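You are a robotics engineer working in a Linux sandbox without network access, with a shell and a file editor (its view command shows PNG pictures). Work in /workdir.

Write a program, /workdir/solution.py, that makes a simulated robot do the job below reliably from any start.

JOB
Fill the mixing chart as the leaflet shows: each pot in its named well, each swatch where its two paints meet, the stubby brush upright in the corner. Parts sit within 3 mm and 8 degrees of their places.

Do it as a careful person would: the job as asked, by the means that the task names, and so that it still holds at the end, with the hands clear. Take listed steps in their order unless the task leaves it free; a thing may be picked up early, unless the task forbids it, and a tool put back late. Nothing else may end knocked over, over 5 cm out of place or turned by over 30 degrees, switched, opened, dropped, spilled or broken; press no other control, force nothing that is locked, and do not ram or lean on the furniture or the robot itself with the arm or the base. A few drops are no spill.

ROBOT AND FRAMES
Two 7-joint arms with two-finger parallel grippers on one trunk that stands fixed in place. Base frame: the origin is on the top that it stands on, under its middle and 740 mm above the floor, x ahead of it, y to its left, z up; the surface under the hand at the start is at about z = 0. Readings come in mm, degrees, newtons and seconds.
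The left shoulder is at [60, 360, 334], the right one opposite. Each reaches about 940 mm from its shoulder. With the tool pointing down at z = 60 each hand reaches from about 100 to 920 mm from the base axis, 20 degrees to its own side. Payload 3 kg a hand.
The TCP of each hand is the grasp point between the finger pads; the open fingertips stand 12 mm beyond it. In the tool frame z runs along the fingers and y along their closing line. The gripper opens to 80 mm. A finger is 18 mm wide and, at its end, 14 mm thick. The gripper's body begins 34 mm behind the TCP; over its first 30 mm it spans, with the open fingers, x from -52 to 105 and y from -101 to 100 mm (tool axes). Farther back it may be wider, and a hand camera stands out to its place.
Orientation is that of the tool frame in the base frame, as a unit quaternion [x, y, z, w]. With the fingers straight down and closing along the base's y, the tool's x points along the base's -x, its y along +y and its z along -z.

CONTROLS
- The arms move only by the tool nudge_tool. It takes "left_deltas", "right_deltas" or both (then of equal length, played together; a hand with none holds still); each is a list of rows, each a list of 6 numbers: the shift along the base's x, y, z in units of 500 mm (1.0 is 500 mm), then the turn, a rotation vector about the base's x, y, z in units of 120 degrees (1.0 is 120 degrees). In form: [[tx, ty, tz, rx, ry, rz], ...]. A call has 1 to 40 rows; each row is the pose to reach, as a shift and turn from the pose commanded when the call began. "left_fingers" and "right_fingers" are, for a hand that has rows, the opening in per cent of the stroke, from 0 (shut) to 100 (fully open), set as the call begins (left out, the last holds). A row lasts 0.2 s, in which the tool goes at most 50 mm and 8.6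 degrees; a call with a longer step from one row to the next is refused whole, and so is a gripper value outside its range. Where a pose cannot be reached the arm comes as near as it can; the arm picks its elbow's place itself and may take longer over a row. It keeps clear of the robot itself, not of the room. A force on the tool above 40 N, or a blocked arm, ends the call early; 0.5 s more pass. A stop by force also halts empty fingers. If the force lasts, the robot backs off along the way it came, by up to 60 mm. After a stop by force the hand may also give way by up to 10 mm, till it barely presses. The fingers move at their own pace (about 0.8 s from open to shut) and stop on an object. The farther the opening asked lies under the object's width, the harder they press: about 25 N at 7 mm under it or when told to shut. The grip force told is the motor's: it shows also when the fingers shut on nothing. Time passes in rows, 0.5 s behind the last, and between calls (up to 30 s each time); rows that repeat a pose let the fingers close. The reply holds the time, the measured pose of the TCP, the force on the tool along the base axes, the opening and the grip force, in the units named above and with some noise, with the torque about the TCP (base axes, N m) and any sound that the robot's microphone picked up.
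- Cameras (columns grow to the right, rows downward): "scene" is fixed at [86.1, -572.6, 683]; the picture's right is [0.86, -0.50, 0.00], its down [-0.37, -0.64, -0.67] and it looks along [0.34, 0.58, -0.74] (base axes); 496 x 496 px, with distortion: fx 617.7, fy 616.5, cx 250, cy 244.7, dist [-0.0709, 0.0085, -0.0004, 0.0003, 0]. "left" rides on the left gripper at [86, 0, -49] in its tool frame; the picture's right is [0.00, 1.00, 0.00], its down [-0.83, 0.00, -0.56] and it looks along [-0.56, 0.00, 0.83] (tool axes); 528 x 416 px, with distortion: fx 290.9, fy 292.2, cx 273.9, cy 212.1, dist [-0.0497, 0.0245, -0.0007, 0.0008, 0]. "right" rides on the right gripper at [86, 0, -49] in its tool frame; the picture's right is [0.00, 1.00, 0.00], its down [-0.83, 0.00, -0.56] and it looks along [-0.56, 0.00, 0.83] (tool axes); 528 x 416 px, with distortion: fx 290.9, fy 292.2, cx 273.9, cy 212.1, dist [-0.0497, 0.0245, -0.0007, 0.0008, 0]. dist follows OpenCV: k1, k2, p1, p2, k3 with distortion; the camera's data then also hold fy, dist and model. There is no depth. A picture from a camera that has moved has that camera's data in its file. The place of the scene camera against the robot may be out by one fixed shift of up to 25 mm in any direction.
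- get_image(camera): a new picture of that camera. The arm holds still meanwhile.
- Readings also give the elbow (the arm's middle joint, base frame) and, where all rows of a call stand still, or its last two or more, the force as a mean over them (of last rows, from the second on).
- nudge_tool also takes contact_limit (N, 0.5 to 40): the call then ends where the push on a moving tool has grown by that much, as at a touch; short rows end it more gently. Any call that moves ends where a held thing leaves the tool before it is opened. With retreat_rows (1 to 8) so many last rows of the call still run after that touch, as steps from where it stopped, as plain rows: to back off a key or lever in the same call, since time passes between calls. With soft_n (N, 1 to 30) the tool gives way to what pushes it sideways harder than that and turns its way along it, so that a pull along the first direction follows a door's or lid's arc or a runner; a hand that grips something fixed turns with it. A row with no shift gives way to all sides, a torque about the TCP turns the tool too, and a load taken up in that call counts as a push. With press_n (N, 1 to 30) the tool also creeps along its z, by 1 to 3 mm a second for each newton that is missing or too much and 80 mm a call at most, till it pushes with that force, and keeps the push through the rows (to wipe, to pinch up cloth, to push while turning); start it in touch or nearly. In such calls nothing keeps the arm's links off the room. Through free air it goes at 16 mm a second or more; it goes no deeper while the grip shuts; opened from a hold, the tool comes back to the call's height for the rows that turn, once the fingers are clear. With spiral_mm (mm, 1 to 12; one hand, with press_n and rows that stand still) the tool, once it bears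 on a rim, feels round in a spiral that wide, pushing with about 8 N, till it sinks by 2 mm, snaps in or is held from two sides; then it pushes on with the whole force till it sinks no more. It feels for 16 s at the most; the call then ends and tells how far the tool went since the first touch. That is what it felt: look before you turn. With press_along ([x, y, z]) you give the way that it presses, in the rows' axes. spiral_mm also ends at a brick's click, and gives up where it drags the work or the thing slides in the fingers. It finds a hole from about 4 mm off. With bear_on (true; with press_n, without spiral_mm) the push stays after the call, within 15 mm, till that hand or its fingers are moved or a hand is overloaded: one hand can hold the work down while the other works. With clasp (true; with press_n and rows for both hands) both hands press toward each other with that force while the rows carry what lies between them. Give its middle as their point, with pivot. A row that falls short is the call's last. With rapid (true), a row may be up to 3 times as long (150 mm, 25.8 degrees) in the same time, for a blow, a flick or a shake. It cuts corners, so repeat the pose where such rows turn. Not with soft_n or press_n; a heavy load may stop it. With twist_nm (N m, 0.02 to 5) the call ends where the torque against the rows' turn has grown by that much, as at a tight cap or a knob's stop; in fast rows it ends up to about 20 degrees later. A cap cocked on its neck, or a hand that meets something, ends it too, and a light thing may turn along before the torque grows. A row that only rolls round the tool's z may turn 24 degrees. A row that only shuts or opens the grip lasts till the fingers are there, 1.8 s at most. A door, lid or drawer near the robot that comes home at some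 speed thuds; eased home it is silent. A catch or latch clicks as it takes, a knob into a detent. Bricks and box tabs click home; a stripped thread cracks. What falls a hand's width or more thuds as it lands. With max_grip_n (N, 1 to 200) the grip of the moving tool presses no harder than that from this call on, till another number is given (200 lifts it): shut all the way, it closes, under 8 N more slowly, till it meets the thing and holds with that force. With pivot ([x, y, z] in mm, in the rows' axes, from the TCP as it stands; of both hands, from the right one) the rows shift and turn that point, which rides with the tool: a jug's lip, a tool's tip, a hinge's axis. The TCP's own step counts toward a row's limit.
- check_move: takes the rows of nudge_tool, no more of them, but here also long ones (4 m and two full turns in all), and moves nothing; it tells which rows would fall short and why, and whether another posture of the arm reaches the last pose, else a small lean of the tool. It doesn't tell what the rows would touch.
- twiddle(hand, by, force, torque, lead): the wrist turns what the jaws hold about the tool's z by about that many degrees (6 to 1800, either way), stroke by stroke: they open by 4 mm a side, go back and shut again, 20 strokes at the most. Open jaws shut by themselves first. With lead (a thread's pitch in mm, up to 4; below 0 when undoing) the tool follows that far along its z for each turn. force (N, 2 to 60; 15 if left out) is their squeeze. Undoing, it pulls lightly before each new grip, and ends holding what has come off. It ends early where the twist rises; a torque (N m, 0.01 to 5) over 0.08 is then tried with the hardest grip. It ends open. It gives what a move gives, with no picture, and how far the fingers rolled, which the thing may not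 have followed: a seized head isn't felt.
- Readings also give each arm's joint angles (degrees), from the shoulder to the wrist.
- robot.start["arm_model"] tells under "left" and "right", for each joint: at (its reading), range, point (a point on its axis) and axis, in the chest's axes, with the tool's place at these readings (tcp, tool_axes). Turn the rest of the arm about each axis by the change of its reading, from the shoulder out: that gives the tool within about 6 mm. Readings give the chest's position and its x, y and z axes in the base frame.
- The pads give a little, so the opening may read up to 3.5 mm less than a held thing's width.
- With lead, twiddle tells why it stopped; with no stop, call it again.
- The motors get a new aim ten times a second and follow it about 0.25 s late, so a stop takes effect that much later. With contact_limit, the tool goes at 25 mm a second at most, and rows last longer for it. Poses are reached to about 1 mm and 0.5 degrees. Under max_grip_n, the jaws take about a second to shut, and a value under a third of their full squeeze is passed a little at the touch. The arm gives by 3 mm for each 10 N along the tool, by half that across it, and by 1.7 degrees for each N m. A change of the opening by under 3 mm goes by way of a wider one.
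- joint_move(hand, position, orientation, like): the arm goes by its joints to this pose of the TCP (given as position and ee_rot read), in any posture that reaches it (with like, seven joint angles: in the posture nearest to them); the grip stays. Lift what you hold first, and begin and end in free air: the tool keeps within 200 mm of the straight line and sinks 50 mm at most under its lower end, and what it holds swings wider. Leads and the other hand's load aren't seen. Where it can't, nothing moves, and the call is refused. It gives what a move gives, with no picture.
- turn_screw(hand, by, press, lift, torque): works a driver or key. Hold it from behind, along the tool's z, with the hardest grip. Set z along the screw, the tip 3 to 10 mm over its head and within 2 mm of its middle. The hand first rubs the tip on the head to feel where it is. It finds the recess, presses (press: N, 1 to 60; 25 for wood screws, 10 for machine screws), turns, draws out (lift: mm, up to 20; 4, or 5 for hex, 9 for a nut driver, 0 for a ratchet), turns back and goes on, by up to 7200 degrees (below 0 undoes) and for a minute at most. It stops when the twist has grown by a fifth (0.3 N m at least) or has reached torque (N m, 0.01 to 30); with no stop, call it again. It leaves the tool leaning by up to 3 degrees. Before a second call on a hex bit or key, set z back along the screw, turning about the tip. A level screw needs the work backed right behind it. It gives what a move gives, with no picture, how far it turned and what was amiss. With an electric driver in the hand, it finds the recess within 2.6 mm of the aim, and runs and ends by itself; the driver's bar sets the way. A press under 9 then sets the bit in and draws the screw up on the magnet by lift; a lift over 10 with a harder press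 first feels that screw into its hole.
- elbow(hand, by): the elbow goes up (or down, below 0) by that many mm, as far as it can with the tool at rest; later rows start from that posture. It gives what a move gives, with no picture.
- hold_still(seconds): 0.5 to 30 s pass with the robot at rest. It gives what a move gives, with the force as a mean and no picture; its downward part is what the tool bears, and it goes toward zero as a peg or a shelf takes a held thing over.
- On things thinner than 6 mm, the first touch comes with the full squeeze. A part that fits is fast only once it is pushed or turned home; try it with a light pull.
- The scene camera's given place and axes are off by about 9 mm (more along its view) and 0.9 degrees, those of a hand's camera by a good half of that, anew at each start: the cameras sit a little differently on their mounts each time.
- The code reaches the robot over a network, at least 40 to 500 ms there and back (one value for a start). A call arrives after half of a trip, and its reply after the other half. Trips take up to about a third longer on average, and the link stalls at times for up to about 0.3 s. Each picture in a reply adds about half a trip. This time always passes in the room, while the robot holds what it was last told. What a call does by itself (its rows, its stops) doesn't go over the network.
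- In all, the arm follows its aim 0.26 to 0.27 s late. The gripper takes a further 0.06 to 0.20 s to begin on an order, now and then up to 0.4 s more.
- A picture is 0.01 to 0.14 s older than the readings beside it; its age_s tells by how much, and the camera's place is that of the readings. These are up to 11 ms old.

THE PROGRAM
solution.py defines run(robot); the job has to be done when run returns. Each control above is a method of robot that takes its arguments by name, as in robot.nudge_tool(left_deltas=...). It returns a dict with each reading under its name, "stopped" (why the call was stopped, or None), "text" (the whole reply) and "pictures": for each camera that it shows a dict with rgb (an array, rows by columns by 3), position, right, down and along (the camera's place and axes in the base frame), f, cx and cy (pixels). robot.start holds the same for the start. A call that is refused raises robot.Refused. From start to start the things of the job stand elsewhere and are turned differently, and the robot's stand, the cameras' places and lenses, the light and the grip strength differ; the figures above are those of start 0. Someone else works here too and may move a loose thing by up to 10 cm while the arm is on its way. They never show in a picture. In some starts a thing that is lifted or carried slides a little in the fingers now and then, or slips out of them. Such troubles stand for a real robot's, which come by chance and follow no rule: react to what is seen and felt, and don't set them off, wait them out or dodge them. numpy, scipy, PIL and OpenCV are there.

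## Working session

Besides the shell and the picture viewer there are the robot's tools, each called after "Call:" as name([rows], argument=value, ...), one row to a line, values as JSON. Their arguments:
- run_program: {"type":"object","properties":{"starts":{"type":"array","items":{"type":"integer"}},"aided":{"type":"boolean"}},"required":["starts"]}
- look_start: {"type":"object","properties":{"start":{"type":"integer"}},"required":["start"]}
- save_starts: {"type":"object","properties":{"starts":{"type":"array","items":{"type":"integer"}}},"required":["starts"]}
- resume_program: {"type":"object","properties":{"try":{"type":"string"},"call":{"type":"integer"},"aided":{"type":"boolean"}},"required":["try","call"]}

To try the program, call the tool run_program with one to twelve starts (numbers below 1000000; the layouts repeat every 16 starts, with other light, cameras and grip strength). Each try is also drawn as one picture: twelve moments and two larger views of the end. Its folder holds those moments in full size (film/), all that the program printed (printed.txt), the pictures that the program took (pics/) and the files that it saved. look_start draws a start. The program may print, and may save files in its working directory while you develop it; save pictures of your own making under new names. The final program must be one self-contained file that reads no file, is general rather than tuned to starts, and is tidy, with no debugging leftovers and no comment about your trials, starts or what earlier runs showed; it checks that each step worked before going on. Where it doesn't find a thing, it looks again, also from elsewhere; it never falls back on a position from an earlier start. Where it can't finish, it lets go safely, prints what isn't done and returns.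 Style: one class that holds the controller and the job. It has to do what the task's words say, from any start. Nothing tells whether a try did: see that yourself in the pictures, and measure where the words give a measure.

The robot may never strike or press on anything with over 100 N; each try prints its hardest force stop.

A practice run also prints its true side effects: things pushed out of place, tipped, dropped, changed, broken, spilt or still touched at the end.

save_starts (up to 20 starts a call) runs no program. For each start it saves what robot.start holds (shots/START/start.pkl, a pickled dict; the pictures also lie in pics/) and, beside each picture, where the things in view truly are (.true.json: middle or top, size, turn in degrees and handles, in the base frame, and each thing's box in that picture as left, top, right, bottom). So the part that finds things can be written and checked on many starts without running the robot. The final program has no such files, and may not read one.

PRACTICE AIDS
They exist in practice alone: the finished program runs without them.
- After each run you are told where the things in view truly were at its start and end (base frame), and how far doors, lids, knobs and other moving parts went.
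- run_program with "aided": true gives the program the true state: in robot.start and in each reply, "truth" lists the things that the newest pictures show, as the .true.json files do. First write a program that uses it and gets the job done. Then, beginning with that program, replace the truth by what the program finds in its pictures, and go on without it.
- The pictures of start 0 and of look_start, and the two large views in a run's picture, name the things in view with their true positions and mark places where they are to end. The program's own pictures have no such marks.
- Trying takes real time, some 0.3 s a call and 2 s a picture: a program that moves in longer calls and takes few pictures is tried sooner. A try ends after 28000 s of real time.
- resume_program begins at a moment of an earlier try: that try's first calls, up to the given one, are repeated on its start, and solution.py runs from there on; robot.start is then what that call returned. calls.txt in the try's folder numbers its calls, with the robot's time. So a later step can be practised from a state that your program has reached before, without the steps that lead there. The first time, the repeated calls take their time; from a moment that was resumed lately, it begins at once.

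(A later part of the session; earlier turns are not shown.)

```bash
cd /workdir; ls; wc -l src/*; cat build.sh; cat src/a_head.py src/b_init.py
```

```text
__pycache__
build.sh
dev
mont.py
pics
runs
shots
solution.py
src
start0
  121 src/a_head.py
   16 src/b_init.py
  239 src/c_vision.py
  221 src/d_world.py
  257 src/e_motion.py
  390 src/f_job.py
   84 src/z_debug.py
    2 src/z_final.py
 1330 total
#!/bin/bash
cd /workdir/src; cat [a-y]_*.py z_${1:-debug}.py $2 > ../solution.py; python3 -m py_compile ../solution.py && wc -l ../solution.py
"""Fills the paint mixing chart with two arms, guided by the cameras on the hands.

Lengths are in mm and angles in degrees. A frame is a 4 x 4 pose, in the base frame unless its name says otherwise.
"""
from itertools import product
from types import SimpleNamespace as Record

import cv2
import numpy as np
from numpy.linalg import inv, norm
from scipy.optimize import least_squares, linear_sum_assignment
from scipy.sparse.csgraph import dijkstra
from scipy.spatial.transform import Rotation

HANDS = {"left": 1, "right": -1}
UP = np.array([0.0, 0.0, 1.0])
DOWN = np.diag([-1.0, 1.0, -1.0, 1.0])
STROKE, HOVER = 80.0, 50.0

# The chart's frame lies in the middle of its top, with x to the reader's right and y away from the reader.
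BOARD = np.array([320.0, 228.0, 22.0])
DEPTH, PLAY = 8.0, 1.15
COLUMNS, ROWS, CORNER = (-62, 0, 62, 124), (18, -32, -82), (-125, 70)
LEAFLET, LEAN = (420.0, 297.0), 30.0

# A part's frame lies in its middle, with z up. Round parts are drawn by rings (height, radius).
SIZE = {"swatch": np.array([44.0, 22.0, 20.0]), "pot": np.array([30.0, 30.0, 35.0]),
        "brush": np.array([20.0, 20.0, 80.0])}
RINGS = {"pot": ((1.8, 14.7), (26.8, 15.0), (34.1, 15.0), (35, 13.4)),
         "brush": ((1, 9.3), (45, 9.6), (60, 9.0), (80, 9.2))}
FOOT = 4.5
GRIP_HEIGHT = {"swatch": 21.5, "pot": 26.0, "brush": 53.0}

# The leaflet's steps: kind, place on the chart, and colour in linear light against the table's.
PARTS = {
    "yellow pot": ("pot", (COLUMNS[0], CORNER[1]), (4.4, 2.35, 0.01)),
    "magenta pot": ("pot", (COLUMNS[1], CORNER[1]), (3.6, 0.1, 1.15)),
    "green pot": ("pot", (COLUMNS[2], CORNER[1]), (0.01, 0.92, 0.26)),
    "black pot": ("pot", (COLUMNS[3], CORNER[1]), (0.02, 0.02, 0.02)),
    "white pot": ("pot", (CORNER[0], ROWS[0]), (3.9, 3.8, 3.6)),
    "blue pot": ("pot", (CORNER[0], ROWS[1]), (0.01, 0.48, 2.9)),
    "red pot": ("pot", (CORNER[0], ROWS[2]), (3.8, 0.06, 0.01)),
    "cream swatch": ("swatch", (COLUMNS[0], ROWS[0]), (3.7, 2.95, 1.25)),
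    "pale pink swatch": ("swatch", (COLUMNS[1], ROWS[0]), (3.75, 1.75, 2.35)),
    "mint swatch": ("swatch", (COLUMNS[2], ROWS[0]), (1.07, 2.6, 1.67)),
    "grey swatch": ("swatch", (COLUMNS[3], ROWS[0]), (0.95, 0.96, 1.03)),
    "leaf green swatch": ("swatch", (COLUMNS[0], ROWS[1]), (0.24, 1.4, 0.03)),
    "violet swatch": ("swatch", (COLUMNS[1], ROWS[1]), (0.63, 0.12, 1.62)),
    "teal swatch": ("swatch", (COLUMNS[2], ROWS[1]), (0.01, 1.16, 1.3)),
    "navy swatch": ("swatch", (COLUMNS[3], ROWS[1]), (0.02, 0.1, 0.6)),
    "orange swatch": ("swatch", (COLUMNS[0], ROWS[2]), (3.8, 0.8, 0.02)),
    "crimson swatch": ("swatch", (COLUMNS[1], ROWS[2]), (2.9, 0.03, 0.25)),
    "brown swatch": ("swatch", (COLUMNS[2], ROWS[2]), (1.07, 0.36, 0.02)),
    "maroon swatch": ("swatch", (COLUMNS[3], ROWS[2]), (0.52, 0.01, 0.04)),
    "brush": ("brush", CORNER, (2.4, 1.15, 0.08)),
}
PAINT, WOOD, LID, STEEL, BRISTLE = (np.nan,) * 3, (1.7, 0.95, 0.3), (3.3, 3.2, 2.9), (1.1, 1.1, 1.1), (2.2, 1.45, 0.45)


def pose(place=(0, 0, 0), yaw=0, pitch=0, roll=0):
    """Frames from places and angles; arrays give a stack of them."""
    angles = np.stack(np.broadcast_arrays(yaw, pitch, roll), -1)
    frame = np.tile(np.eye(4), np.broadcast_shapes(np.shape(place)[:-1], angles.shape[:-1]) + (1, 1))
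    frame[..., :3, :3] = Rotation.from_euler("ZYX", angles, degrees=True).as_matrix()
    frame[..., :3, 3] = place
    return frame


def apply(frame, points):
    return np.asarray(points, float) @ np.swapaxes(frame[..., :3, :3], -1, -2) + frame[..., None, :3, 3]


def moved(frame, step):
    """The frame shifted by step[:3] and turned about its own origin by the rotation vector step[3:]."""
    result = frame.copy()
    result[:3, :3] = Rotation.from_rotvec(step[3:], degrees=True).as_matrix() @ frame[:3, :3]
    result[:3, 3] += step[:3]
    return result


def between(start, end):
    """The step that moves one frame into the other."""
    turn = Rotation.from_matrix(end[..., :3, :3] @ np.swapaxes(start[..., :3, :3], -1, -2))
    return np.concatenate([end[..., :3, 3] - start[..., :3, 3], turn.as_rotvec(degrees=True)], -1)


def raised(frame, height):
    return pose(UP * height) @ frame


def level_axes(tool):
    """Level axes across and along the fingers' closing line, and the upright."""
    across = unit(np.cross(UP, tool[:3, 1]))
    return np.c_[across, np.cross(UP, across), UP]


def bearing(vector):
    return np.degrees(np.arctan2(vector[1], vector[0]))


def unit(vectors):
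    return vectors / (norm(vectors, axis=-1, keepdims=True) + 1e-12)


def grid(*axes):
    return np.stack(np.meshgrid(*axes, indexing="ij"), -1).reshape(-1, len(axes)).astype(float)


def span(reach, step):
    return np.arange(-reach, reach + step / 2, step)


def solid(frame, size, radius=0.0, pad=0.0):
    """A box whose upright edges are rounded by radius, to be kept clear of by pad."""
    return Record(frame=frame, half=np.asarray(size, float) / 2, radius=radius, pad=pad)


def block(low, high, **shape):
    return solid(pose(np.add(low, high) / 2), np.subtract(high, low), **shape)


class MixingChart:
    """Sees the table, plans the arms' moves and fills the chart in the leaflet's order."""

    def __init__(self, robot):
        self.robot = robot
        self.state = dict(robot.start)
        self.models = {hand: {key: np.array(value, float) for key, value in robot.start["arm_model"][hand].items()}
                       for hand in HANDS}
        self.shapes, self.skins = self.draw_shapes(), self.draw_skins()
        self.fix = {hand: pose() for hand in HANDS}
        self.camera = inv(self.tool("right")) @ self.develop("right", robot.start["pictures"]["right"]).mount
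        self.board = self.leaflet = None
        self.walls, self.table_edge = [680.0, 540.0], -700.0
        self.frames, self.lost, self.shunned, self.biases = {}, {}, [], {}
        self.active = self.load = self.aim = self.way_out = None
```

```bash
cd /workdir; cat src/c_vision.py
```

```text
    # ---- Pictures and edge models ----

    @staticmethod
    def draw_shapes():
        """Edge samples of each shape: point, tangent and the normals of the two faces that meet there."""
        axes = np.eye(3)

        def rectangle(middle, size, gap, face=None):
            rows = []
            for i, side in product((0, 1), (-1, 1)):
                count = round(size[1 - i] / gap)
                for share in (np.arange(count) + 0.5) / count - 0.5:
                    point = middle + axes[i] * side * size[i] / 2 + axes[1 - i] * share * size[1 - i]
                    rows.append((point, axes[1 - i], axes[i] * side, axes[i] * side if face is None else face))
            return rows

        def circle(middle, radius, gap, face=None):
            turns = np.linspace(0, 2 * np.pi, round(2 * np.pi * radius / gap), endpoint=False)
            outs = np.c_[np.cos(turns), np.sin(turns), 0 * turns]
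            return [(middle + radius * out, np.cross(UP, out), out, out if face is None else face) for out in outs]

        size = SIZE["swatch"]
        shapes = {"swatch": [], "pot": [], "brush": [], "board": rectangle(0 * UP, BOARD, 12)}
        for height, face in ((0, -UP), (FOOT, None), (size[2], UP)):
            shapes["swatch"] += rectangle(UP * (height - size[2] / 2), size, 3.6, face)
        for x, y, z in product((-1, 1), (-1, 1), (-0.5, -0.1, 0.3, 0.7)):
            shapes["swatch"].append((size / 2 * (x, y, z), UP, axes[0] * x, axes[1] * y))
        for kind, rings in RINGS.items():
            for height, radius in rings:
                face = -UP if height < 2 else UP if height > SIZE[kind][2] - 2 else None
                shapes[kind] += circle(UP * (height - SIZE[kind][2] / 2), radius, 3.2, face)
        for kind, place, _ in PARTS.values():
            middle, hole = np.array([*place, 0.0]), SIZE[kind] + PLAY
            shapes["board"] += circle(middle, hole[0] / 2, 5) if kind in RINGS else rectangle(middle, hole, 6)
        shapes["leaflet"] = rectangle(np.array([0, LEAFLET[1] / 2, 0]), LEAFLET, 8)
        shapes["wall"] = [(axes[0] * x, axes[0], UP, UP) for x in span(400, 10)]
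        shapes = {kind: np.array(rows).transpose(1, 0, 2) for kind, rows in shapes.items()}
        shapes["board"][2:] = shapes["leaflet"][2:] = UP
        shapes["pot"][2:, shapes["pot"][0, :, 2] == SIZE["pot"][2] / 2] = UP
        return shapes

    @staticmethod
    def draw_skins():
        """Surface samples of each part: point, normal and colour."""
        size, skins = SIZE["swatch"], {"swatch": [], "pot": [], "brush": []}
        for x, y in grid((-0.3, 0, 0.3), (-0.25, 0, 0.25)):
            for kind, top, bottom in (("swatch", PAINT, WOOD), ("pot", PAINT, PAINT), ("brush", BRISTLE, PAINT)):
                skins[kind] += [(SIZE[kind] * (x, y, 0.5), UP, top), (SIZE[kind] * (x, y, -0.5), -UP, bottom)]
        for out, share in product(pose(yaw=np.arange(4) * 90)[:, :3, 0], (-0.3, 0, 0.3)):
            for height, colour in ((FOOT / 2, WOOD), (10, PAINT), (16, PAINT)):
                point = size * (out / 2 + np.cross(UP, out) * share - UP / 2) + UP * height
                skins["swatch"].append((point, out, colour))
        bands = {"pot": {6: PAINT, 13: PAINT, 21: PAINT, 31: LID},
                 "brush": {8: PAINT, 22: PAINT, 37: PAINT, 52: STEEL, 66: BRISTLE, 74: BRISTLE}}
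        for kind, out in product(bands, pose(yaw=np.arange(12) * 30)[:, :3, 0]):
            for height, colour in bands[kind].items():
                skins[kind].append((SIZE[kind] * (out * 0.48 - UP / 2) + UP * height, out, colour))
        return {kind: np.array(rows).transpose(1, 0, 2) for kind, rows in skins.items()}

    def outline(self, kind, frames, eye):
        """For a stack of frames: the shape's edge points, their tangents, and which of them face the eye."""
        points, tangents, one, other = self.shapes[kind]
        eyes = apply(inv(frames), [eye])
        sight = unit(eyes - points)
        facing = np.maximum((sight * one).sum(-1), (sight * other).sum(-1)) > 0.1
        points, tangents = (np.broadcast_to(a, sight.shape) for a in (points, tangents))
        if kind in RINGS:
            heights, sides = grid(np.arange(2, SIZE[kind][2], 3.2), (-1, 1)).T
            radii, away = np.interp(heights, *np.transpose(RINGS[kind])), norm(eyes[..., :2], axis=-1)
            turns = np.arctan2(eyes[..., 1], eyes[..., 0]) + sides * np.arccos(np.minimum(radii / away, 1))
            limb = np.stack([radii * np.cos(turns), radii * np.sin(turns),
                             0 * turns + heights - SIZE[kind][2] / 2], -1)
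            points, tangents = np.hstack([points, limb]), np.hstack([tangents, 0 * limb + UP])
            facing = np.hstack([facing, away > radii + 0.2 * abs(eyes[..., 2])])
        return apply(frames, points), tangents @ frames[:, :3, :3].transpose(0, 2, 1), facing

    def develop(self, hand, picture):
        """A picture as a view: undistorted, in linear light, with the camera's frame and the fingers before it."""
        lens = np.array([[picture["f"], 0, picture["cx"] - 0.5], [0, picture["fy"], picture["cy"] - 0.5], [0, 0, 1]])
        light = (picture["rgb"].astype(np.float32) / 255) ** 2.2
        maps = cv2.initUndistortRectifyMap(lens, np.array(picture["dist"]), None, lens, light.shape[1::-1], cv2.CV_32F)
        light = cv2.GaussianBlur(cv2.remap(light, *maps, cv2.INTER_CUBIC, borderMode=cv2.BORDER_REPLICATE), (0, 0), 0.6)
        mount = pose(picture["position"])
        mount[:3, :3] = Rotation.from_matrix(np.c_[picture["right"], picture["down"], picture["along"]]).as_matrix()
        tool, width = self.tool(hand), self.state[hand + "_width"]
        fingers = [solid(tool @ pose((0, side * (width / 2 + out), z)), size) for side in (-1, 1)
                   for out, z, size in ((7, 1, (20, 15, 24)), (16, -22, (24, 26, 26)))]
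        return Record(hand=hand, light=np.maximum(light, 0), lens=lens, mount=mount, frame=mount @ self.fix[hand],
                      fingers=fingers, dark=0.05 * float(np.median(light)), fields={})

    @staticmethod
    def project(view, points):
        rays = (points - view.frame[:3, 3]) @ view.frame[:3, :3] @ view.lens.T
        return rays[..., :2] / np.maximum(rays[..., 2:], 1.0)

    @staticmethod
    def sample(image, pixels):
        pixels = pixels.astype(np.float32)
        return cv2.remap(image, pixels[..., 0], pixels[..., 1], cv2.INTER_LINEAR)

    def visible(self, view, points, solids):
        """Which points lie within the picture with none of the solids or fingers in the line of sight."""
        flat, bodies, eye = points.reshape(-1, 3), [*solids, *view.fingers], view.frame[:3, 3]
        frames, halves = np.array([body.frame for body in bodies]), np.array([body.half for body in bodies])
        eyes = ((eye - frames[:, None, :3, 3]) @ frames[:, :3, :3])[:, 0]

        def hidden(targets, which, slack):
            rays = frames[which, :3, :3].transpose(0, 2, 1) @ (targets - eye).T + 1e-9
            middle, half = -eyes[which, :, None] / rays, (halves[which, :, None] + slack) / abs(rays)
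            enter, leave = (middle - half).max(1), (middle + half).min(1)
            return (enter < leave) & (enter < 0.998) & (leave > 0)

        centre = flat.mean(0, keepdims=True)
        near = hidden(centre, slice(None), norm(flat - centre, axis=1).max() + 1)[:, 0]
        (u, v), (height, width) = self.project(view, flat).T, view.light.shape[:2]
        shown = (u > 5) & (u < width - 6) & (v > 5) & (v < height - 6) & ~hidden(flat, near, 0).any(0)
        return shown.reshape(points.shape[:-1])

    def trace(self, view, kind, frames, solids):
        """The shape's edges in the picture: points, pixels, normals there, and which of them can be seen."""
        points, tangents, facing = self.outline(kind, frames, view.frame[:3, 3])
        pixels = self.project(view, points)
        normals = unit((self.project(view, points + 0.1 * tangents) - pixels) @ [[0, 1], [-1, 0]])
        return points, pixels, normals, facing & self.visible(view, points, solids)

    @staticmethod
    def edge_field(view, scale):
        """Edge directions as vectors of double angle: 1 long on a clear edge, fading over about scale pixels."""
        if scale not in view.fields:
            image = cv2.GaussianBlur(np.log(view.light + view.dark), (0, 0), 0.3 * scale)
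            down, right = np.array(np.gradient(image, axis=(0, 1))) * np.sqrt(scale)
            thin = cv2.Canny((1000 * right).astype(np.int16), (1000 * down).astype(np.int16), 35, 50, L2gradient=True)
            field = np.dstack([(right ** 2 - down ** 2).sum(-1), 2 * (right * down).sum(-1)])
            field *= (thin > 0)[..., None] / (norm(field, axis=-1, keepdims=True) + 0.08 ** 2)
            field = cv2.GaussianBlur(field.astype(np.float32), (0, 0), scale) * (2.8 * scale)
            view.fields[scale] = field / np.maximum(norm(field, axis=-1, keepdims=True), 1)
        return view.fields[scale]

    def support(self, kind, frames, views, solids, shifts=np.zeros((1, 3)), grain=1.0):
        """How well the views bear out each frame at each shift (0 to 1), and how many edge samples each one shows."""
        total, count = np.zeros((len(frames), len(shifts))), np.zeros((len(frames), 1))
        for view in views:
            _, pixels, normals, shown = self.trace(view, kind, frames, solids)
            middle = frames[:, :3, 3].mean(0)
            offsets = (self.project(view, middle + shifts) - self.project(view, middle)).astype(np.float32)
            scale = grain * view.lens[0, 0] / norm(middle - view.frame[:3, 3])
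            field = self.edge_field(view, max(1, round(2 * scale) / 2))
            doubled = np.stack([normals[..., 0] ** 2 - normals[..., 1] ** 2, 2 * normals.prod(-1)], -1)
            for i in np.flatnonzero(shown.any(1)):
                u, v = pixels[i, shown[i]].T.astype(np.float32)
                found = cv2.remap(field, offsets[:, :1] + u, offsets[:, 1:] + v, cv2.INTER_LINEAR)
                total[i] += found.reshape(len(shifts), -1) @ doubled[i, shown[i]].ravel().astype(np.float32)
            count[:, 0] += shown.sum(1)
        return total / (count + 5), count

    def search(self, kind, frames, views, solids, shifts, grain=1.0):
        """The best supported of all the frames at all the shifts, and its support."""
        scores, _ = self.support(kind, frames, views, solids, shifts, grain)
        i, j = np.unravel_index(scores.argmax(), scores.shape)
        return pose(shifts[j]) @ frames[i], scores[i, j]

    def match_edges(self, view, kind, frame, solids, reach):
        """Per edge sample: its point, pixels of offset per mm it moves, the offset to the edge seen, and a weight."""
        points, pixels, normals, shown = (a[0] for a in self.trace(view, kind, frame[None], solids))
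        if not shown.any():
            return np.zeros((0, 3)), np.zeros((0, 3)), np.zeros(0), np.zeros(0)
        points, pixels, normals = points[shown], pixels[shown], normals[shown]
        reach = max(1.5, round(reach * view.lens[0, 0] / norm(frame[:3, 3] - view.frame[:3, 3])))
        steps = span(reach + 1, 0.5)
        light = self.sample(view.light, pixels[:, None] + steps[:, None] * normals[:, None])
        slope = norm((light[:, 2:] - light[:, :-2]) / (light.mean(1, keepdims=True) + view.dark), axis=-1)
        before, here, after = slope[:, :-2], slope[:, 1:-1], slope[:, 2:]
        peaks = (here >= before) & (here > after)
        merit = peaks * here / (here + 0.3) * np.exp(-(steps[2:-2] / reach) ** 2)
        offsets = steps[2:-2] + 0.25 * (before - after) / np.minimum(before - 2 * here + after, -1e-9)
        best = np.arange(len(points)), merit.argmax(1)
        rates = np.c_[normals, -(normals * pixels).sum(1)] @ view.lens @ view.frame[:3, :3].T
        rates /= ((points - view.frame[:3, 3]) @ view.frame[:3, 2])[:, None]
        return points, rates, (peaks * offsets)[best], (peaks * here ** 2 / (here ** 2 + 0.1 ** 2))[best]

    @staticmethod
    def lever(points, rates, origin):
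        """Pixels of offset for each part of a step about the origin."""
        return np.c_[rates, np.radians(np.cross(points - origin, rates))]

    @staticmethod
    def solve(rates, offsets, weights, prior, drift, width):
        """A robust least-squares step, drawn back by the prior toward where the fit began."""
        step = np.zeros(len(prior))
        for _ in range(4):
            weighted = rates.T * weights / (1 + ((offsets - rates @ step) / width) ** 2)
            step = np.linalg.solve(weighted @ rates + prior, weighted @ offsets - prior @ drift)
        return step

    def fit(self, kind, start, views, solids, spread=(9, 9, 0.01, 0.01, 0.01, 20), axes=np.eye(3)):
        """Fits a shape to the edges seen; spread says how free it is along and about the axes."""
        turn = np.kron(np.eye(2), axes)
        prior, frame = turn @ np.diag(np.power(spread, -2.0)) @ turn.T, start
        for reach in (3, 2, 1.5, 1, 0.7, 0.7):
            matches = [self.match_edges(view, kind, frame, solids, reach) for view in views]
            points, rates, offsets, weights = (np.concatenate(a) for a in zip(*matches))
            rates = self.lever(points, rates, frame[:3, 3])
            frame = moved(frame, self.solve(rates, offsets, weights, prior, between(start, frame), 0.7 * reach))
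        return frame, self.support(kind, frame[None], views, solids)[0].item()

    def refine(self, kind, start, views, solids):
        """Fits a part; unless it lies flat on the table, its height and lean may change if that fits much better."""
        kept = free = self.fit(kind, start, views, solids)
        if 0.2 < kept[1] < 0.7 and (self.lowest(kind, start) > 5 or 0.01 < abs(start[2, 2]) < 0.9999):
            for _ in range(2):
                free = self.fit(kind, free[0], views, solids, (9, 9, 4, 10, 10, 20))
        return free if free[1] > kept[1] + 0.08 else kept

    def spot_board(self, view, near, reach, turn, solids=(), spread=(30, 30, 15, 2, 2, 10)):
        """The board's frame as one view shows it, sought around a guess, or None."""
        frames, gap = near @ pose(yaw=span(turn, 2)), min(4, reach / 8)
        frame, _ = self.search("board", frames, [view], solids, grid(span(reach, gap), span(reach, gap), 0), 0.75 * gap)
        for _ in range(3):
            frame, support = self.fit("board", frame, [view], solids, spread)
        return frame if support > 0.5 else None

    def calibrate(self, sightings):
        """Finds the board and the error of each camera's mount from (view, board as seen in it) pairs."""
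        corners = grid((-1, 1), (-1, 1), 0) * BOARD / 3
        eyes = [(view, apply(inv(view.frame) @ seen, corners)) for view, seen in sightings]

        def unpack(x):
            fixes = {hand: moved(pose(), step) for hand, step in zip(HANDS, x[4:].reshape(2, 6))}
            return self.board @ pose(x[:3], x[3]), fixes

        def misfit(x):
            board, fixes = unpack(x)
            gaps = [apply(view.mount @ fixes[view.hand], seen) - apply(board, corners) for view, seen in eyes]
            return np.r_[np.ravel(gaps), x * np.r_[0, 0, 10, 0, np.tile(np.repeat([0.02, 0.2], 3), 2)]]

        self.board, self.fix = unpack(least_squares(misfit, np.zeros(16), loss="soft_l1", f_scale=0.3).x)
        for view, _ in sightings:
            view.frame = view.mount @ self.fix[view.hand]
```

```bash
cd /workdir; cat src/d_world.py
```

```text
    # ---- What stands where ----

    def fixtures(self):
        """The room and the robot's own stand, with the leaflet and the board once they are found."""
        solids = [block((-2000, -2000, -100), (2000, 2000, 0)),
                  block((self.walls[0], -2000, 0), (3000, 2000, 2000), pad=3),
                  block((-2000, self.walls[1], 0), (2000, 3000, 2000), pad=8),
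                  block((-50, -50, 0), (50, 50, 90), radius=50, pad=4),
                  block((-100, -28, 85), (74, 28, 132), pad=4),
                  solid(pose((-55, 0, 475), pitch=-9), (36, 36, 720), radius=18, pad=10)]
        for y in (model["point"][0][1] for model in self.models.values()):
            solids += [block((-94, y - 96, 0), (134, y + 96, 28), radius=72, pad=2),
                       block((-80, y - 72, 0), (130, y + 72, 140), radius=70, pad=2),
                       block((-5, y - 65, 140), (125, y + 65, 400), radius=65, pad=2)]
        if self.leaflet is not None:
            solids.append(solid(self.leaflet @ pose((0, LEAFLET[1] / 2, -75)), (*LEAFLET, 150), pad=6))
        else:
            solids.append(block((400, -2000, 0), (3000, 2000, 285)))
        if self.board is not None:
            solids.append(solid(raised(self.board, -BOARD[2] / 2), BOARD))
        return solids

    def solids(self, but=None):
        """The fixtures and all known parts except one."""
        return self.fixtures() + [self.body_of(name, frame) for name, frame in self.frames.items() if name != but]

    @staticmethod
    def body_of(name, frame):
        kind = PARTS[name][0]
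        return solid(frame, SIZE[kind], SIZE[kind][0] / 2 * (kind in RINGS), pad=1.5)

    def slot(self, name, yaws=0):
        """The frame of a part that sits in its place."""
        kind, place, _ = PARTS[name]
        return self.board @ pose((*place, SIZE[kind][2] / 2 - DEPTH), yaws)

    def seated(self, name):
        if name not in self.frames:
            return False
        local, limit = inv(self.slot(name)) @ self.frames[name], np.cos(np.radians(5))
        return norm(local[:3, 3]) < 2.5 and local[2, 2] > limit and (PARTS[name][0] in RINGS or abs(local[0, 0]) > limit)

    @staticmethod
    def lowest(kind, frames):
        """The height of a part's lowest point."""
        upward = abs(frames[..., 2, :3])
        if kind in RINGS:
            upward = upward * (0, 0, 1) + norm(upward[..., :2], axis=-1, keepdims=True) * (1, 0, 0)
        return frames[..., 2, 3] - upward @ SIZE[kind] / 2

    def over_board(self, points, border=0.0):
        return (abs(apply(inv(self.board), np.atleast_2d(points))[:, :2]) < BOARD[:2] / 2 + border).all(1)

    def move_board(self, seen):
        """Takes the board to be where it was seen, together with all that lies on it."""
        board = pose((*seen[:2, 3], BOARD[2]), bearing(seen[:3, 0]))
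        for name, frame in self.frames.items():
            if self.over_board(frame[:3, 3]):
                self.frames[name] = board @ inv(self.board) @ frame
        self.board = board

    def table_points(self, gap):
        points = grid(np.arange(30, self.walls[0] - 10, gap), np.arange(self.walls[1] - 20, -700, -gap), 0)
        return points[points[:, 1] > self.table_edge]

    def tiles(self, near, reach):
        """Points around which a part may lie, on the table and on the board, the nearest first."""
        points = self.table_points(36)
        points = np.vstack([points[~self.over_board(points, -15)], points[self.over_board(points, 15)] + UP * BOARD[2]])
        distances = norm((points - near)[:, :2], axis=1)
        return points[np.argsort(distances)[:np.count_nonzero(distances < reach)]]

    def colour_costs(self, kind, frames, views, solids):
        """How ill each name's colours suit each frame, whatever the shade and the sheen; 0 is a perfect match."""
        names = [name for name in PARTS if PARTS[name][0] == kind]
        points, normals, colours = self.skins[kind]
        colours = np.where(np.isnan(colours), np.array([PARTS[name][2] for name in names])[:, None], colours)
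        shade, sheen = grid(span(2.5, 0.5), (0, 0.04, 0.1, 0.2, 0.35)).T
        total, count = np.zeros((len(names), len(frames))), np.full(len(frames), 1e-6)
        for view in views:
            table = self.table_points(25)
            table = table[self.visible(view, table + UP, solids)]
            table = table[np.argsort(norm(table - frames[0, :3, 3], axis=1))[:80]]
            if len(table) < 10:
                continue
            grey = np.median(self.sample(view.light, self.project(view, table[None]))[0], 0)
            for i, frame in enumerate(frames):
                spots, outs = apply(frame, points), normals @ frame[:3, :3].T
                facing = (unit(view.frame[:3, 3] - spots) * outs).sum(1)
                use = (facing > 0.3) & self.visible(view, spots, solids)
                if use.any():
                    seen = self.sample(view.light, self.project(view, spots[None, use]))[0] / grey
                    level = np.maximum(outs[use, 2:], 0)
                    gain = (0.4 + 0.6 * level) * np.exp(shade * (0.4 - 0.25 * level))
                    expected = colours[:, use, None] * gain[..., None] + sheen[:, None]
                    misfit = (np.log((expected + 0.1) / (seen[:, None] + 0.1)) ** 2).sum(-1) / 0.15 ** 2
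                    total[:, i] += np.log1p((misfit + 0.5 * shade ** 2 + 3 * sheen).min(-1)) @ facing[use]
                    count[i] += facing[use].sum()
        return dict(zip(names, (total + 9e-6) / count))

    def rests(self, kind, tumbled):
        """Stacks of ways a part can lie on the plane z = 0, flat or at any lean, as far as its outline tells."""
        if tumbled:
            step, rolls = {"swatch": (15, np.arange(0, 90, 15)), "pot": (15, 0), "brush": (7.5, 0)}[kind]
            stacks = [pose((0, 0, 0), *grid(np.arange(0, 360, step), np.arange(0, 91, step), rolls).T)]
        else:
            stacks = [pose(yaw=np.arange(0, 180, 10) if kind == "swatch" else [0]),
                      pose(yaw=np.arange(0, 180, 6 if kind == "brush" else 12), pitch=90)]
        return [pose(np.outer(-self.lowest(kind, frames), UP)) @ frames for frames in stacks]

    def identify(self, kind, frame, views, solids):
        """Fits a part near a frame, tells by its colours which way up it is, and rates how sure the find is."""
        frame, _ = self.refine(kind, frame, views, solids)
        frames = frame @ pose(roll=np.arange(0, 360, 180 if kind in RINGS else 90))
        frames[:, 2, 3] += self.lowest(kind, frame) - self.lowest(kind, frames)
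        costs = self.colour_costs(kind, frames, views, solids)
        least = np.min(list(costs.values()), 0)
        best = np.argmin(least + 0.25 * (frames[:, 2, 2] < 0.9))
        frame, support = self.refine(kind, frames[best], views, solids)
        return [Record(name=name, frame=frame, merit=support - 0.15 * cost[best] - 0.05 * (frame[2, 2] < 0.9))
                for name, cost in costs.items() if cost[best] < min(least[best] + 0.6, 3.2)]

    def views_of(self, point, views, solids, count):
        probes = point + grid((-12, 12), (-12, 12), 0)
        shown = [self.visible(view, probes, solids).mean() for view in views]
        order = np.argsort([norm(view.frame[:3, 3] - point) * (2 - share) for view, share in zip(views, shown)])
        return [views[i] for i in order if shown[i] > 0][:count]

    def clutter(self, tile, views):
        """How much outline that is neither known nor a straight line the views show around a point of the table."""
        solids = [solid(body.frame, 2 * body.half + 6) for body in self.solids()]
        probes, amounts = tile + grid(span(30, 2), span(30, 2), 15), []
        for view in self.views_of(tile + UP * 20, views, self.fixtures(), 2):
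            field = self.sample(self.edge_field(view, 1), self.project(view, probes[None]))[0]
            field *= self.visible(view, probes, solids)[:, None]
            amounts.append(norm(field, axis=1).mean() - norm(field.mean(0)))
        return max(amounts, default=0)

    def has_room(self, kind, frame):
        return self.distance(apply(frame, self.skins[kind][0] * 0.5) + 5 * UP, self.solids()).min() > 0

    def scan(self, views, tiles, least, tumbled=False):
        """Looks for the parts that are not known within the tiles, and takes finds of at least that merit."""
        finds, gap = [], 4 if tumbled else 3

        def accept(bar):
            for find in sorted(finds, key=lambda entry: -entry.merit):
                if find.merit > bar and find.name not in self.frames and self.has_room(PARTS[find.name][0], find.frame):
                    self.frames[find.name] = find.frame
                    self.lost.pop(find.name, None)

        for tile in tiles:
            wanted = sorted({PARTS[name][0] for name in PARTS if name not in self.frames})
            if not wanted or self.clutter(tile, views) < 0.04:
                continue
            solids = self.solids()
            seen = self.views_of(tile + UP * 20, views, solids, 3)
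            heights = 0 if tile[2] == 0 else (12, 6, 0, -4, -DEPTH) if tumbled else (0, -DEPTH)
            shifts = grid(span(21, gap), span(21, gap), heights)
            for kind, frames in ((kind, frames) for kind in wanted for frames in self.rests(kind, tumbled)):
                frame, support = self.search(kind, pose(tile) @ frames, seen[:2 + tumbled], solids, shifts, 0.57 * gap)
                if support > 0.3 and self.has_room(kind, frame):
                    finds += self.identify(kind, frame, seen, solids)
            accept(0.45)
        accept(least)

    def lose(self, name):
        self.lost[name] = self.frames.pop(name)[:3, 3]

    def track(self, name, views, least):
        """Fits a part anew; it counts as lost if it isn't about where it was, or has left its place on the chart."""
        kind, old, solids, seated = PARTS[name][0], self.frames[name], self.solids(name), self.seated(name)
        turns = span(16, 4) if kind == "swatch" or old[2, 2] < 0.9 else [0]
        frames = pose(old[:3, 3], turns) @ pose(-old[:3, 3]) @ old
        frame = old if seated else self.search(kind, frames, views, solids, grid(span(6, 1), span(6, 1), 0))[0]
        self.frames[name], support = self.refine(kind, frame, views, solids)
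        costs = self.colour_costs(kind, self.frames[name][None], views, solids)
        if support < least or costs[name] > min(costs.values()) + 0.8 or (seated and not self.seated(name)):
            self.lose(name)
        elif seated:
            self.frames[name] = old

    def review(self, views, needed=()):
        """Checks the needed parts and all others that the views show well."""
        for name, frame in list(self.frames.items()):
            near = [view for view in views if norm(view.frame[:3, 3] - frame[:3, 3]) < 300]
            if name in needed:
                self.track(name, views, 0.45)
            elif not (self.load and name == self.load.name):
                if self.support(PARTS[name][0], frame[None], near, self.solids(name))[1] > 50:
                    self.track(name, near, 0.25)

    @staticmethod
    def distance(points, solids):
        """From each point to the nearest of the solids, less its pad."""
        nearest = np.full(points.shape[:-1], np.inf)
        for body in solids:
            local = abs((points - body.frame[:3, 3]) @ body.frame[:3, :3]) - body.half
            x, y, z = local[..., 0] + body.radius, local[..., 1] + body.radius, local[..., 2]
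            flat = np.hypot(np.maximum(x, 0), np.maximum(y, 0)) + np.minimum(np.maximum(x, y), 0) - body.radius
            gap = np.hypot(np.maximum(flat, 0), np.maximum(z, 0)) + np.minimum(np.maximum(flat, z), 0)
            nearest = np.minimum(nearest, gap - body.pad)
        return nearest

    def spot_leaflet(self, views):
        """The leaflet's frame, sought behind the board, or None."""
        u, v, yaw = grid(span(168, 12), np.arange(120, 300, 9), span(12, 4)).T
        frames = raised(self.board, 5 - BOARD[2]) @ pose(np.c_[u, v, 0 * u], yaw, 0, 90 - LEAN)
        frame, _ = self.search("leaflet", frames, views, [], np.zeros((1, 3)), grain=7)
        frames = pose(frame[:3, 3], span(3, 1)) @ pose(-frame[:3, 3]) @ frame
        frame, _ = self.search("leaflet", frames, views, [], grid(span(14, 2), span(14, 2), 0), grain=3)
        frame, support = self.fit("leaflet", frame, views, [], (9, 9, 1, 1, 1, 3))
        return frame if support > 0.45 else None

    def spot_line(self, views, frames):
        """The first of the frames at which a long straight edge runs along the table, or None."""
        solids = self.fixtures()[3:]
        support = self.support("wall", frames, views, solids, grain=3)[0][:, 0]
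        found = np.flatnonzero(support > max(0.2, 0.6 * support.max()))
        return frames[found[0], :3, 3] if len(found) else None
```

```bash
cd /workdir; cat src/e_motion.py
```

```text
    # ---- Arms ----

    def call(self, control, **arguments):
        """Runs one control, keeps its readings and tells why it was stopped, if it was."""
        self.state.update(getattr(self.robot, control)(**arguments))
        if self.load:
            name = self.load.name
            self.frames[name] = self.tool(self.active) @ self.load.grip
            if self.state[self.active + "_width"] < 12:
                self.load, self.aim = None, self.tool(self.active)
                self.lose(name)
                raise RuntimeError(f"the {name} slipped out of the fingers")
        return self.state["stopped"]

    def tool(self, hand):
        frame = pose(self.state[hand + "_position"])
        frame[:3, :3] = Rotation.from_quat(self.state[hand + "_ee_rot"]).as_matrix()
        return frame

    def joints(self, hand):
        return np.array(self.state[hand + "_joint angles"], float)

    def forward(self, hand, joints):
        """For rows of joint angles: the tool's frames, and each joint's axis and a point on it."""
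        model, axes, pivots = self.models[hand], [], []
        frames = pose(np.tile(self.state["chest position"], (len(joints), 1)))
        for axis, point, angle in zip(unit(model["axis"]), model["point"], np.radians(joints - model["at"]).T):
            axes.append(frames[:, :3, :3] @ axis)
            pivots.append(frames[:, :3, :3] @ point + frames[:, :3, 3])
            cross, angle = np.cross(np.eye(3), axis), angle[:, None, None]
            frames[:, :3, :3] = frames[:, :3, :3] @ (np.eye(3) + np.sin(angle) * cross
                                                     + (1 - np.cos(angle)) * (cross @ cross))
            frames[:, :3, 3] = pivots[-1] - frames[:, :3, :3] @ point
        tool = pose(model["tcp"])
        tool[:3, :3] = Rotation.from_matrix(model["tool_axes"].T).as_matrix()
        return frames @ tool, np.stack(axes, 1), np.stack(pivots, 1)

    def inverse(self, hand, goals, seeds, rounds=30):
        """Joint angles that reach the goals, close to the seeds and off the limits, and which goals they do reach."""
        low, high = self.models[hand]["range"].T
        joints, scale = seeds.copy(), np.repeat([1 / 300, np.pi / 180], 3)
        for left in range(rounds, -1, -1):
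            frames, axes, pivots = self.forward(hand, joints)
            errors = between(frames, goals) * scale
            if not left:
                return joints, norm(errors, axis=1) < 0.005
            rates = np.dstack([np.cross(axes, frames[:, None, :3, 3] - pivots) / 300, axes])
            ease = 0.15 * (seeds - joints) * [0, 0, 1, 0, 0.5, 0, 0]
            ease = np.radians(ease + 0.5 * (np.clip(joints, low + 20, high - 20) - joints)) * (left > 6)
            errors -= (ease[:, None] @ rates)[:, 0]
            spread = rates.transpose(0, 2, 1) @ rates + 1e-3 * np.eye(6)
            step = np.degrees((rates @ np.linalg.solve(spread, errors[..., None]))[..., 0] + ease)
            joints = np.clip(joints + step / np.maximum(1, abs(step).max(1, keepdims=True) / 25), low + 4, high - 4)

    def seeds(self, hand, goals, swing=0):
        """Elbow-up postures that face the goals, with the elbow swung aside and the hand turned their way."""
        model, joints = self.models[hand], np.tile([0.0, 0, swing, 0, 0, 60, -45], (len(goals), 1))
        wrists = goals[:, :3, 3] - 207 * goals[:, :3, 2] - model["point"][0]
        joints[:, 0] = bearing(wrists.T) * np.sign(model["axis"][0, 2]) - swing
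        joints[:, 1], joints[:, 3] = 10, 130
        frames, axes, _ = self.forward(hand, joints)
        twist = np.degrees(np.arctan2((np.cross(frames[:, :3, 1], goals[:, :3, 1]) * axes[:, 6]).sum(1),
                                      (frames[:, :3, 1] * goals[:, :3, 1]).sum(1)))
        joints[:, 6] += twist
        return joints

    def arm_spheres(self, hand, joints):
        """Middles and radii of balls that enclose the arm between shoulder and hand."""
        _, axes, pivots = self.forward(hand, joints)
        shoulder, upper, elbow, wrist = (pivots[:, i] for i in (1, 2, 3, 4))
        forearm = axes[:, 4] * np.sign(((elbow - wrist) * axes[:, 4]).sum(1, keepdims=True))
        balls = [(0.4 * shoulder + 0.6 * upper, 65), (0.1 * shoulder + 0.9 * upper, 70), (pivots[:, 6], 52)]
        balls += [(wrist + forearm * length, 62) for length in (0, 80, 160, 240, 320)]
        for side in (-1, 1):
            balls += [(elbow + side * 50 * axes[:, 3], 65), (wrist + side * 70 * axes[:, 5], 55),
                      (wrist + side * 65 * axes[:, 5] + 90 * forearm, 45)]
        return np.stack([middle for middle, _ in balls], 1), np.array([radius for _, radius in balls])

    def hand_spheres(self, width, load=None):
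        """Middles, in the tool's frame, and radii of balls on the hand, its camera and what it holds."""
        groups = [(grid((-7, 7), (-1, 1), z) * (1, width / 2 + out, 1), 2)
                  for z, out in ((10, 2), (10, 12), (-6, 2), (-6, 12.5), (-18, 19), (-28, 24))]
        groups += [(grid(span(18, 12), span(96, 16), -39), 5), (grid(0, span(78, 26), (-62, -98, -132)), 25),
                   (grid((-48, -32), (-12, 12), (-52, -84)), 4), (grid((40, 65), 0, -92), 12),
                   (grid(95, 0, -70), 23), (grid(0, 0, (-150, -195)), 46)]
        if load:
            kind = PARTS[load.name][0]
            hull = self.shapes[kind][0][::3]
            groups.append((apply(load.grip, hull - np.sign(hull) * 1.5), 0.5))
        return np.vstack([points for points, _ in groups]), np.concatenate([[r] * len(p) for p, r in groups])

    def other_arm(self, hand):
        """The other arm as solids, where it stands or, if it is out, where it will be parked."""
        other, = set(HANDS) - {hand}
        joints = self.home(other)[1] if other == self.active else self.joints(other)
        middles, radii = self.arm_spheres(other, joints[None])
        wrist = solid(self.forward(other, joints[None])[0][0] @ pose((30, 0, -90)), (170, 205, 205), pad=10)
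        return [wrist] + [solid(pose(p), [2 * r] * 3, r, pad=5) for p, r in zip(middles[0], radii)]

    def hand_room(self, frames, spheres, solids):
        return (self.distance(apply(frames, spheres[0]), solids) - spheres[1]).min(-1)

    def arm_room(self, hand, joints):
        middles, radii = self.arm_spheres(hand, joints)
        return (self.distance(middles, self.fixtures() + self.other_arm(hand)) - radii).min(-1)

    def postures(self, hand, goals, spheres, solids, lift=0.0):
        """For each goal of the tool: a cost (inf if it can't be had) and the joint angles lift above it."""
        costs, postures = np.full(len(goals), np.inf), np.zeros((len(goals), 7))
        low, high = self.models[hand]["range"].T
        room = np.min([self.hand_room(raised(goals, h), spheres, solids) for h in {0, lift / 2, lift}], 0)
        for swing in (0, -45, 45):
            todo = np.flatnonzero((room > 0) & (costs > 40))
            if len(todo):
                lower, good = self.inverse(hand, goals[todo], self.seeds(hand, goals[todo], swing))
                upper, also = self.inverse(hand, raised(goals[todo], lift), lower, 6 if lift else 0)
                gap = np.minimum(self.arm_room(hand, lower), self.arm_room(hand, upper))
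                strain = np.maximum(16 - np.minimum(lower - low, high - lower), 0).sum(1)
                cost = 3 * strain + np.maximum(20 - gap, 0) + 0.1 * abs(lower[:, 1:6] - (0, 0, 120, 0, 60)).sum(1)
                for where in (frame for side, frame in self.shunned if side == hand):
                    apart = norm(between(raised(goals[todo], lift), where).reshape(-1, 2, 3), axis=-1)
                    cost += (apart[:, 0] < 30) * (15 + 200 * (apart[:, 1] < 14))
                better = good & also & (gap > 0) & (cost < costs[todo])
                costs[todo[better]], postures[todo[better]] = cost[better], upper[better]
        return costs, postures

    def home(self, hand):
        """Where an arm waits, high over its own side: the tool's frame and the joint angles."""
        goal = pose([(340, 370 * HANDS[hand], 470)]) @ DOWN
        return goal[0], self.inverse(hand, goal, self.seeds(hand, goal))[0][0]

    def route(self, hand, goal, joints, barred):
        """Postures that lead to the goal by moves straight in the joints, as low and direct as is clear."""
        start, here = self.joints(hand), self.tool(hand)
        spheres = self.hand_spheres(self.state[hand + "_width"], self.load)
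        solids = self.solids(self.load and self.load.name) + self.other_arm(hand)

        def room(path):
            return np.minimum(self.hand_room(self.forward(hand, path)[0], spheres, solids), self.arm_room(hand, path))

        def clear(i, j):
            shares = np.linspace(0, 1, int(abs(nodes[j] - nodes[i]).max() / 1.5) + 3)[:, None]
            path = nodes[i] + shares * (nodes[j] - nodes[i])
            gaps, out = room(path), np.minimum(abs(path - start).max(1), abs(path - joints).max(1))
            return (gaps > np.minimum(least + 0.5 * out, 10)).all()

        nodes, least = np.array([start, joints]), min(room(np.array([start, joints])).min(), 0) - 1
        if (0, 1) not in barred and clear(0, 1):
            return [(1, joints)]
        shares, lifts, outs = grid((0, 0.5, 1), (0, 45, 120, 260), (0, 1)).T
        vias = np.array([moved(here, share * between(here, goal)) for share in shares])
        vias[:, :3, 3] += np.outer(lifts, UP) + np.outer(outs, (1, 1, 0)) * 0.4 * ((340, 0, 0) - vias[:, :3, 3])
        vias, good = self.inverse(hand, vias, start + shares[:, None] * (joints - start))
        vias = np.vstack([vias[good], self.home(hand)[1]])
        nodes = np.vstack([nodes, vias[room(vias) > 10]])
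        heights = self.forward(hand, nodes)[0][:, 2, 3]
        lengths = norm((nodes[:, None] - nodes) * (1, 1, 1, 1, 0.6, 0.6, 0.3), axis=-1) + 10
        lengths += 0.1 * np.maximum(heights[:, None], heights)
        for pair in barred | {(0, 1)}:
            lengths[pair] = 0
        checked = set()
        while True:
            before, chain = dijkstra(lengths, indices=0, return_predecessors=True)[1], [1]
            if before[1] < 0:
                raise RuntimeError("no clear way for the arm")
            while chain[0]:
                chain.insert(0, before[chain[0]])
            for pair in zip(chain, chain[1:]):
                if pair not in checked and not clear(*pair):
                    lengths[pair] = 0
                    break
                checked.add(pair)
            else:
                return [(i, nodes[i]) for i in chain[1:]]

    def note_aim(self, goal, stopped):
        """Keeps track of the pose last commanded, from which the next rows count: the joints stick a little."""
        miss = between(goal, self.tool(self.active))
        gains = np.where(abs(miss) > 1.8, 1, 0.25)
        gains[2] = 1 if stopped else gains[2]
        self.aim = moved(goal, miss * gains)

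    def swing(self, hand, goal, like):
        """One move straight in the joints."""
        stopped = self.call("joint_move", hand=hand, position=goal[:3, 3].tolist(), like=like.tolist(),
                            orientation=Rotation.from_matrix(goal[:3, :3]).as_quat().tolist())
        self.note_aim(goal, stopped)
        if stopped:
            raise RuntimeError(f"the {hand} arm was stopped on its way")

    def travel(self, hand, goal, joints):
        """Takes the arm through free air to the goal, which is shunned if that fails; the other arm parks first."""
        if self.active not in (None, hand):
            self.park(self.active)
        self.active, barred = hand, set()
        self.shunned.append((hand, goal))
        for _ in range(4):
            first = True
            try:
                for node, target in self.route(hand, goal, joints, barred):
                    start = self.joints(hand)
                    legs = int(abs(target - start)[:6].max() / 55) + 1
                    for leg in range(1, legs + 1):
                        like = start + (target - start) * leg / legs
                        self.swing(hand, goal if (node, leg) == (1, legs) else self.forward(hand, like[None])[0][0], like)
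                        first = False
                self.shunned.pop()
                return
            except self.robot.Refused:
                barred = barred | {(0, node)} if first else set()
            except RuntimeError:
                if self.state["stopped"] and self.state[hand + "_width"] < 12:
                    self.shunned.pop()
                raise
        raise RuntimeError(f"the {hand} arm refuses the way")

    def park(self, hand):
        self.travel(hand, *self.home(hand))
        self.active = None

    def nudge(self, rows, **options):
        return self.call("nudge_tool", **{self.active + "_deltas": np.asarray(rows, float).tolist()}, **options)

    def slide(self, goal, pace=25.0, **limits):
        """A short straight move of the tool, by pace mm a row; tells why it was stopped, if it was."""
        step = between(self.aim, goal)
        count = min(int(max(norm(step[:3]) / pace, norm(step[3:]) / 6)) + 1, 40)
        stopped = self.nudge(np.outer(np.arange(1, count + 1) / count, step / np.repeat([500, 120], 3)), **limits)
        self.note_aim(goal, stopped)
        return stopped

    def set_fingers(self, width):
        self.nudge(np.zeros((3, 6)), **{self.active + "_fingers": min(100.0, 100 * width / STROKE)})

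    def look(self):
        self.call("hold_still", seconds=0.5)
        return self.develop(self.active, self.robot.get_image(camera=self.active)["pictures"][self.active])

    def look_at(self, point, distance, yaw=0.0, slant=0.0, hand=None):
        """A list with one view of the point from about that far, slanting toward the bearing yaw; empty if none is had."""
        hand = hand or ("left" if point[1] > 150 else "right")
        turns, slants, extras = grid(span(90, 30), span(30, 15), (0, 70, 140)).T
        cameras = pose(point, yaw + turns, -(slant + slants)) @ pose((0, 0, 0), 90, 0, 180)
        goals = cameras @ pose(np.outer(-distance - extras, UP)) @ inv(self.camera)
        order = np.argsort(abs(turns) / 30 + abs(slants) / 12 + extras / 50)
        for batch in np.split(order, [1, 12]):
            costs, postures = self.postures(hand, goals[batch], self.hand_spheres(STROKE + 30), self.solids())
            for i in np.flatnonzero(costs < 70)[:2]:
                try:
                    self.travel(hand, goals[batch[i]], postures[i])
                except RuntimeError:
                    continue
                if self.state[hand + "_width"] < STROKE - 5:
                    self.set_fingers(STROKE)
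                return [self.look()]
        return []
```

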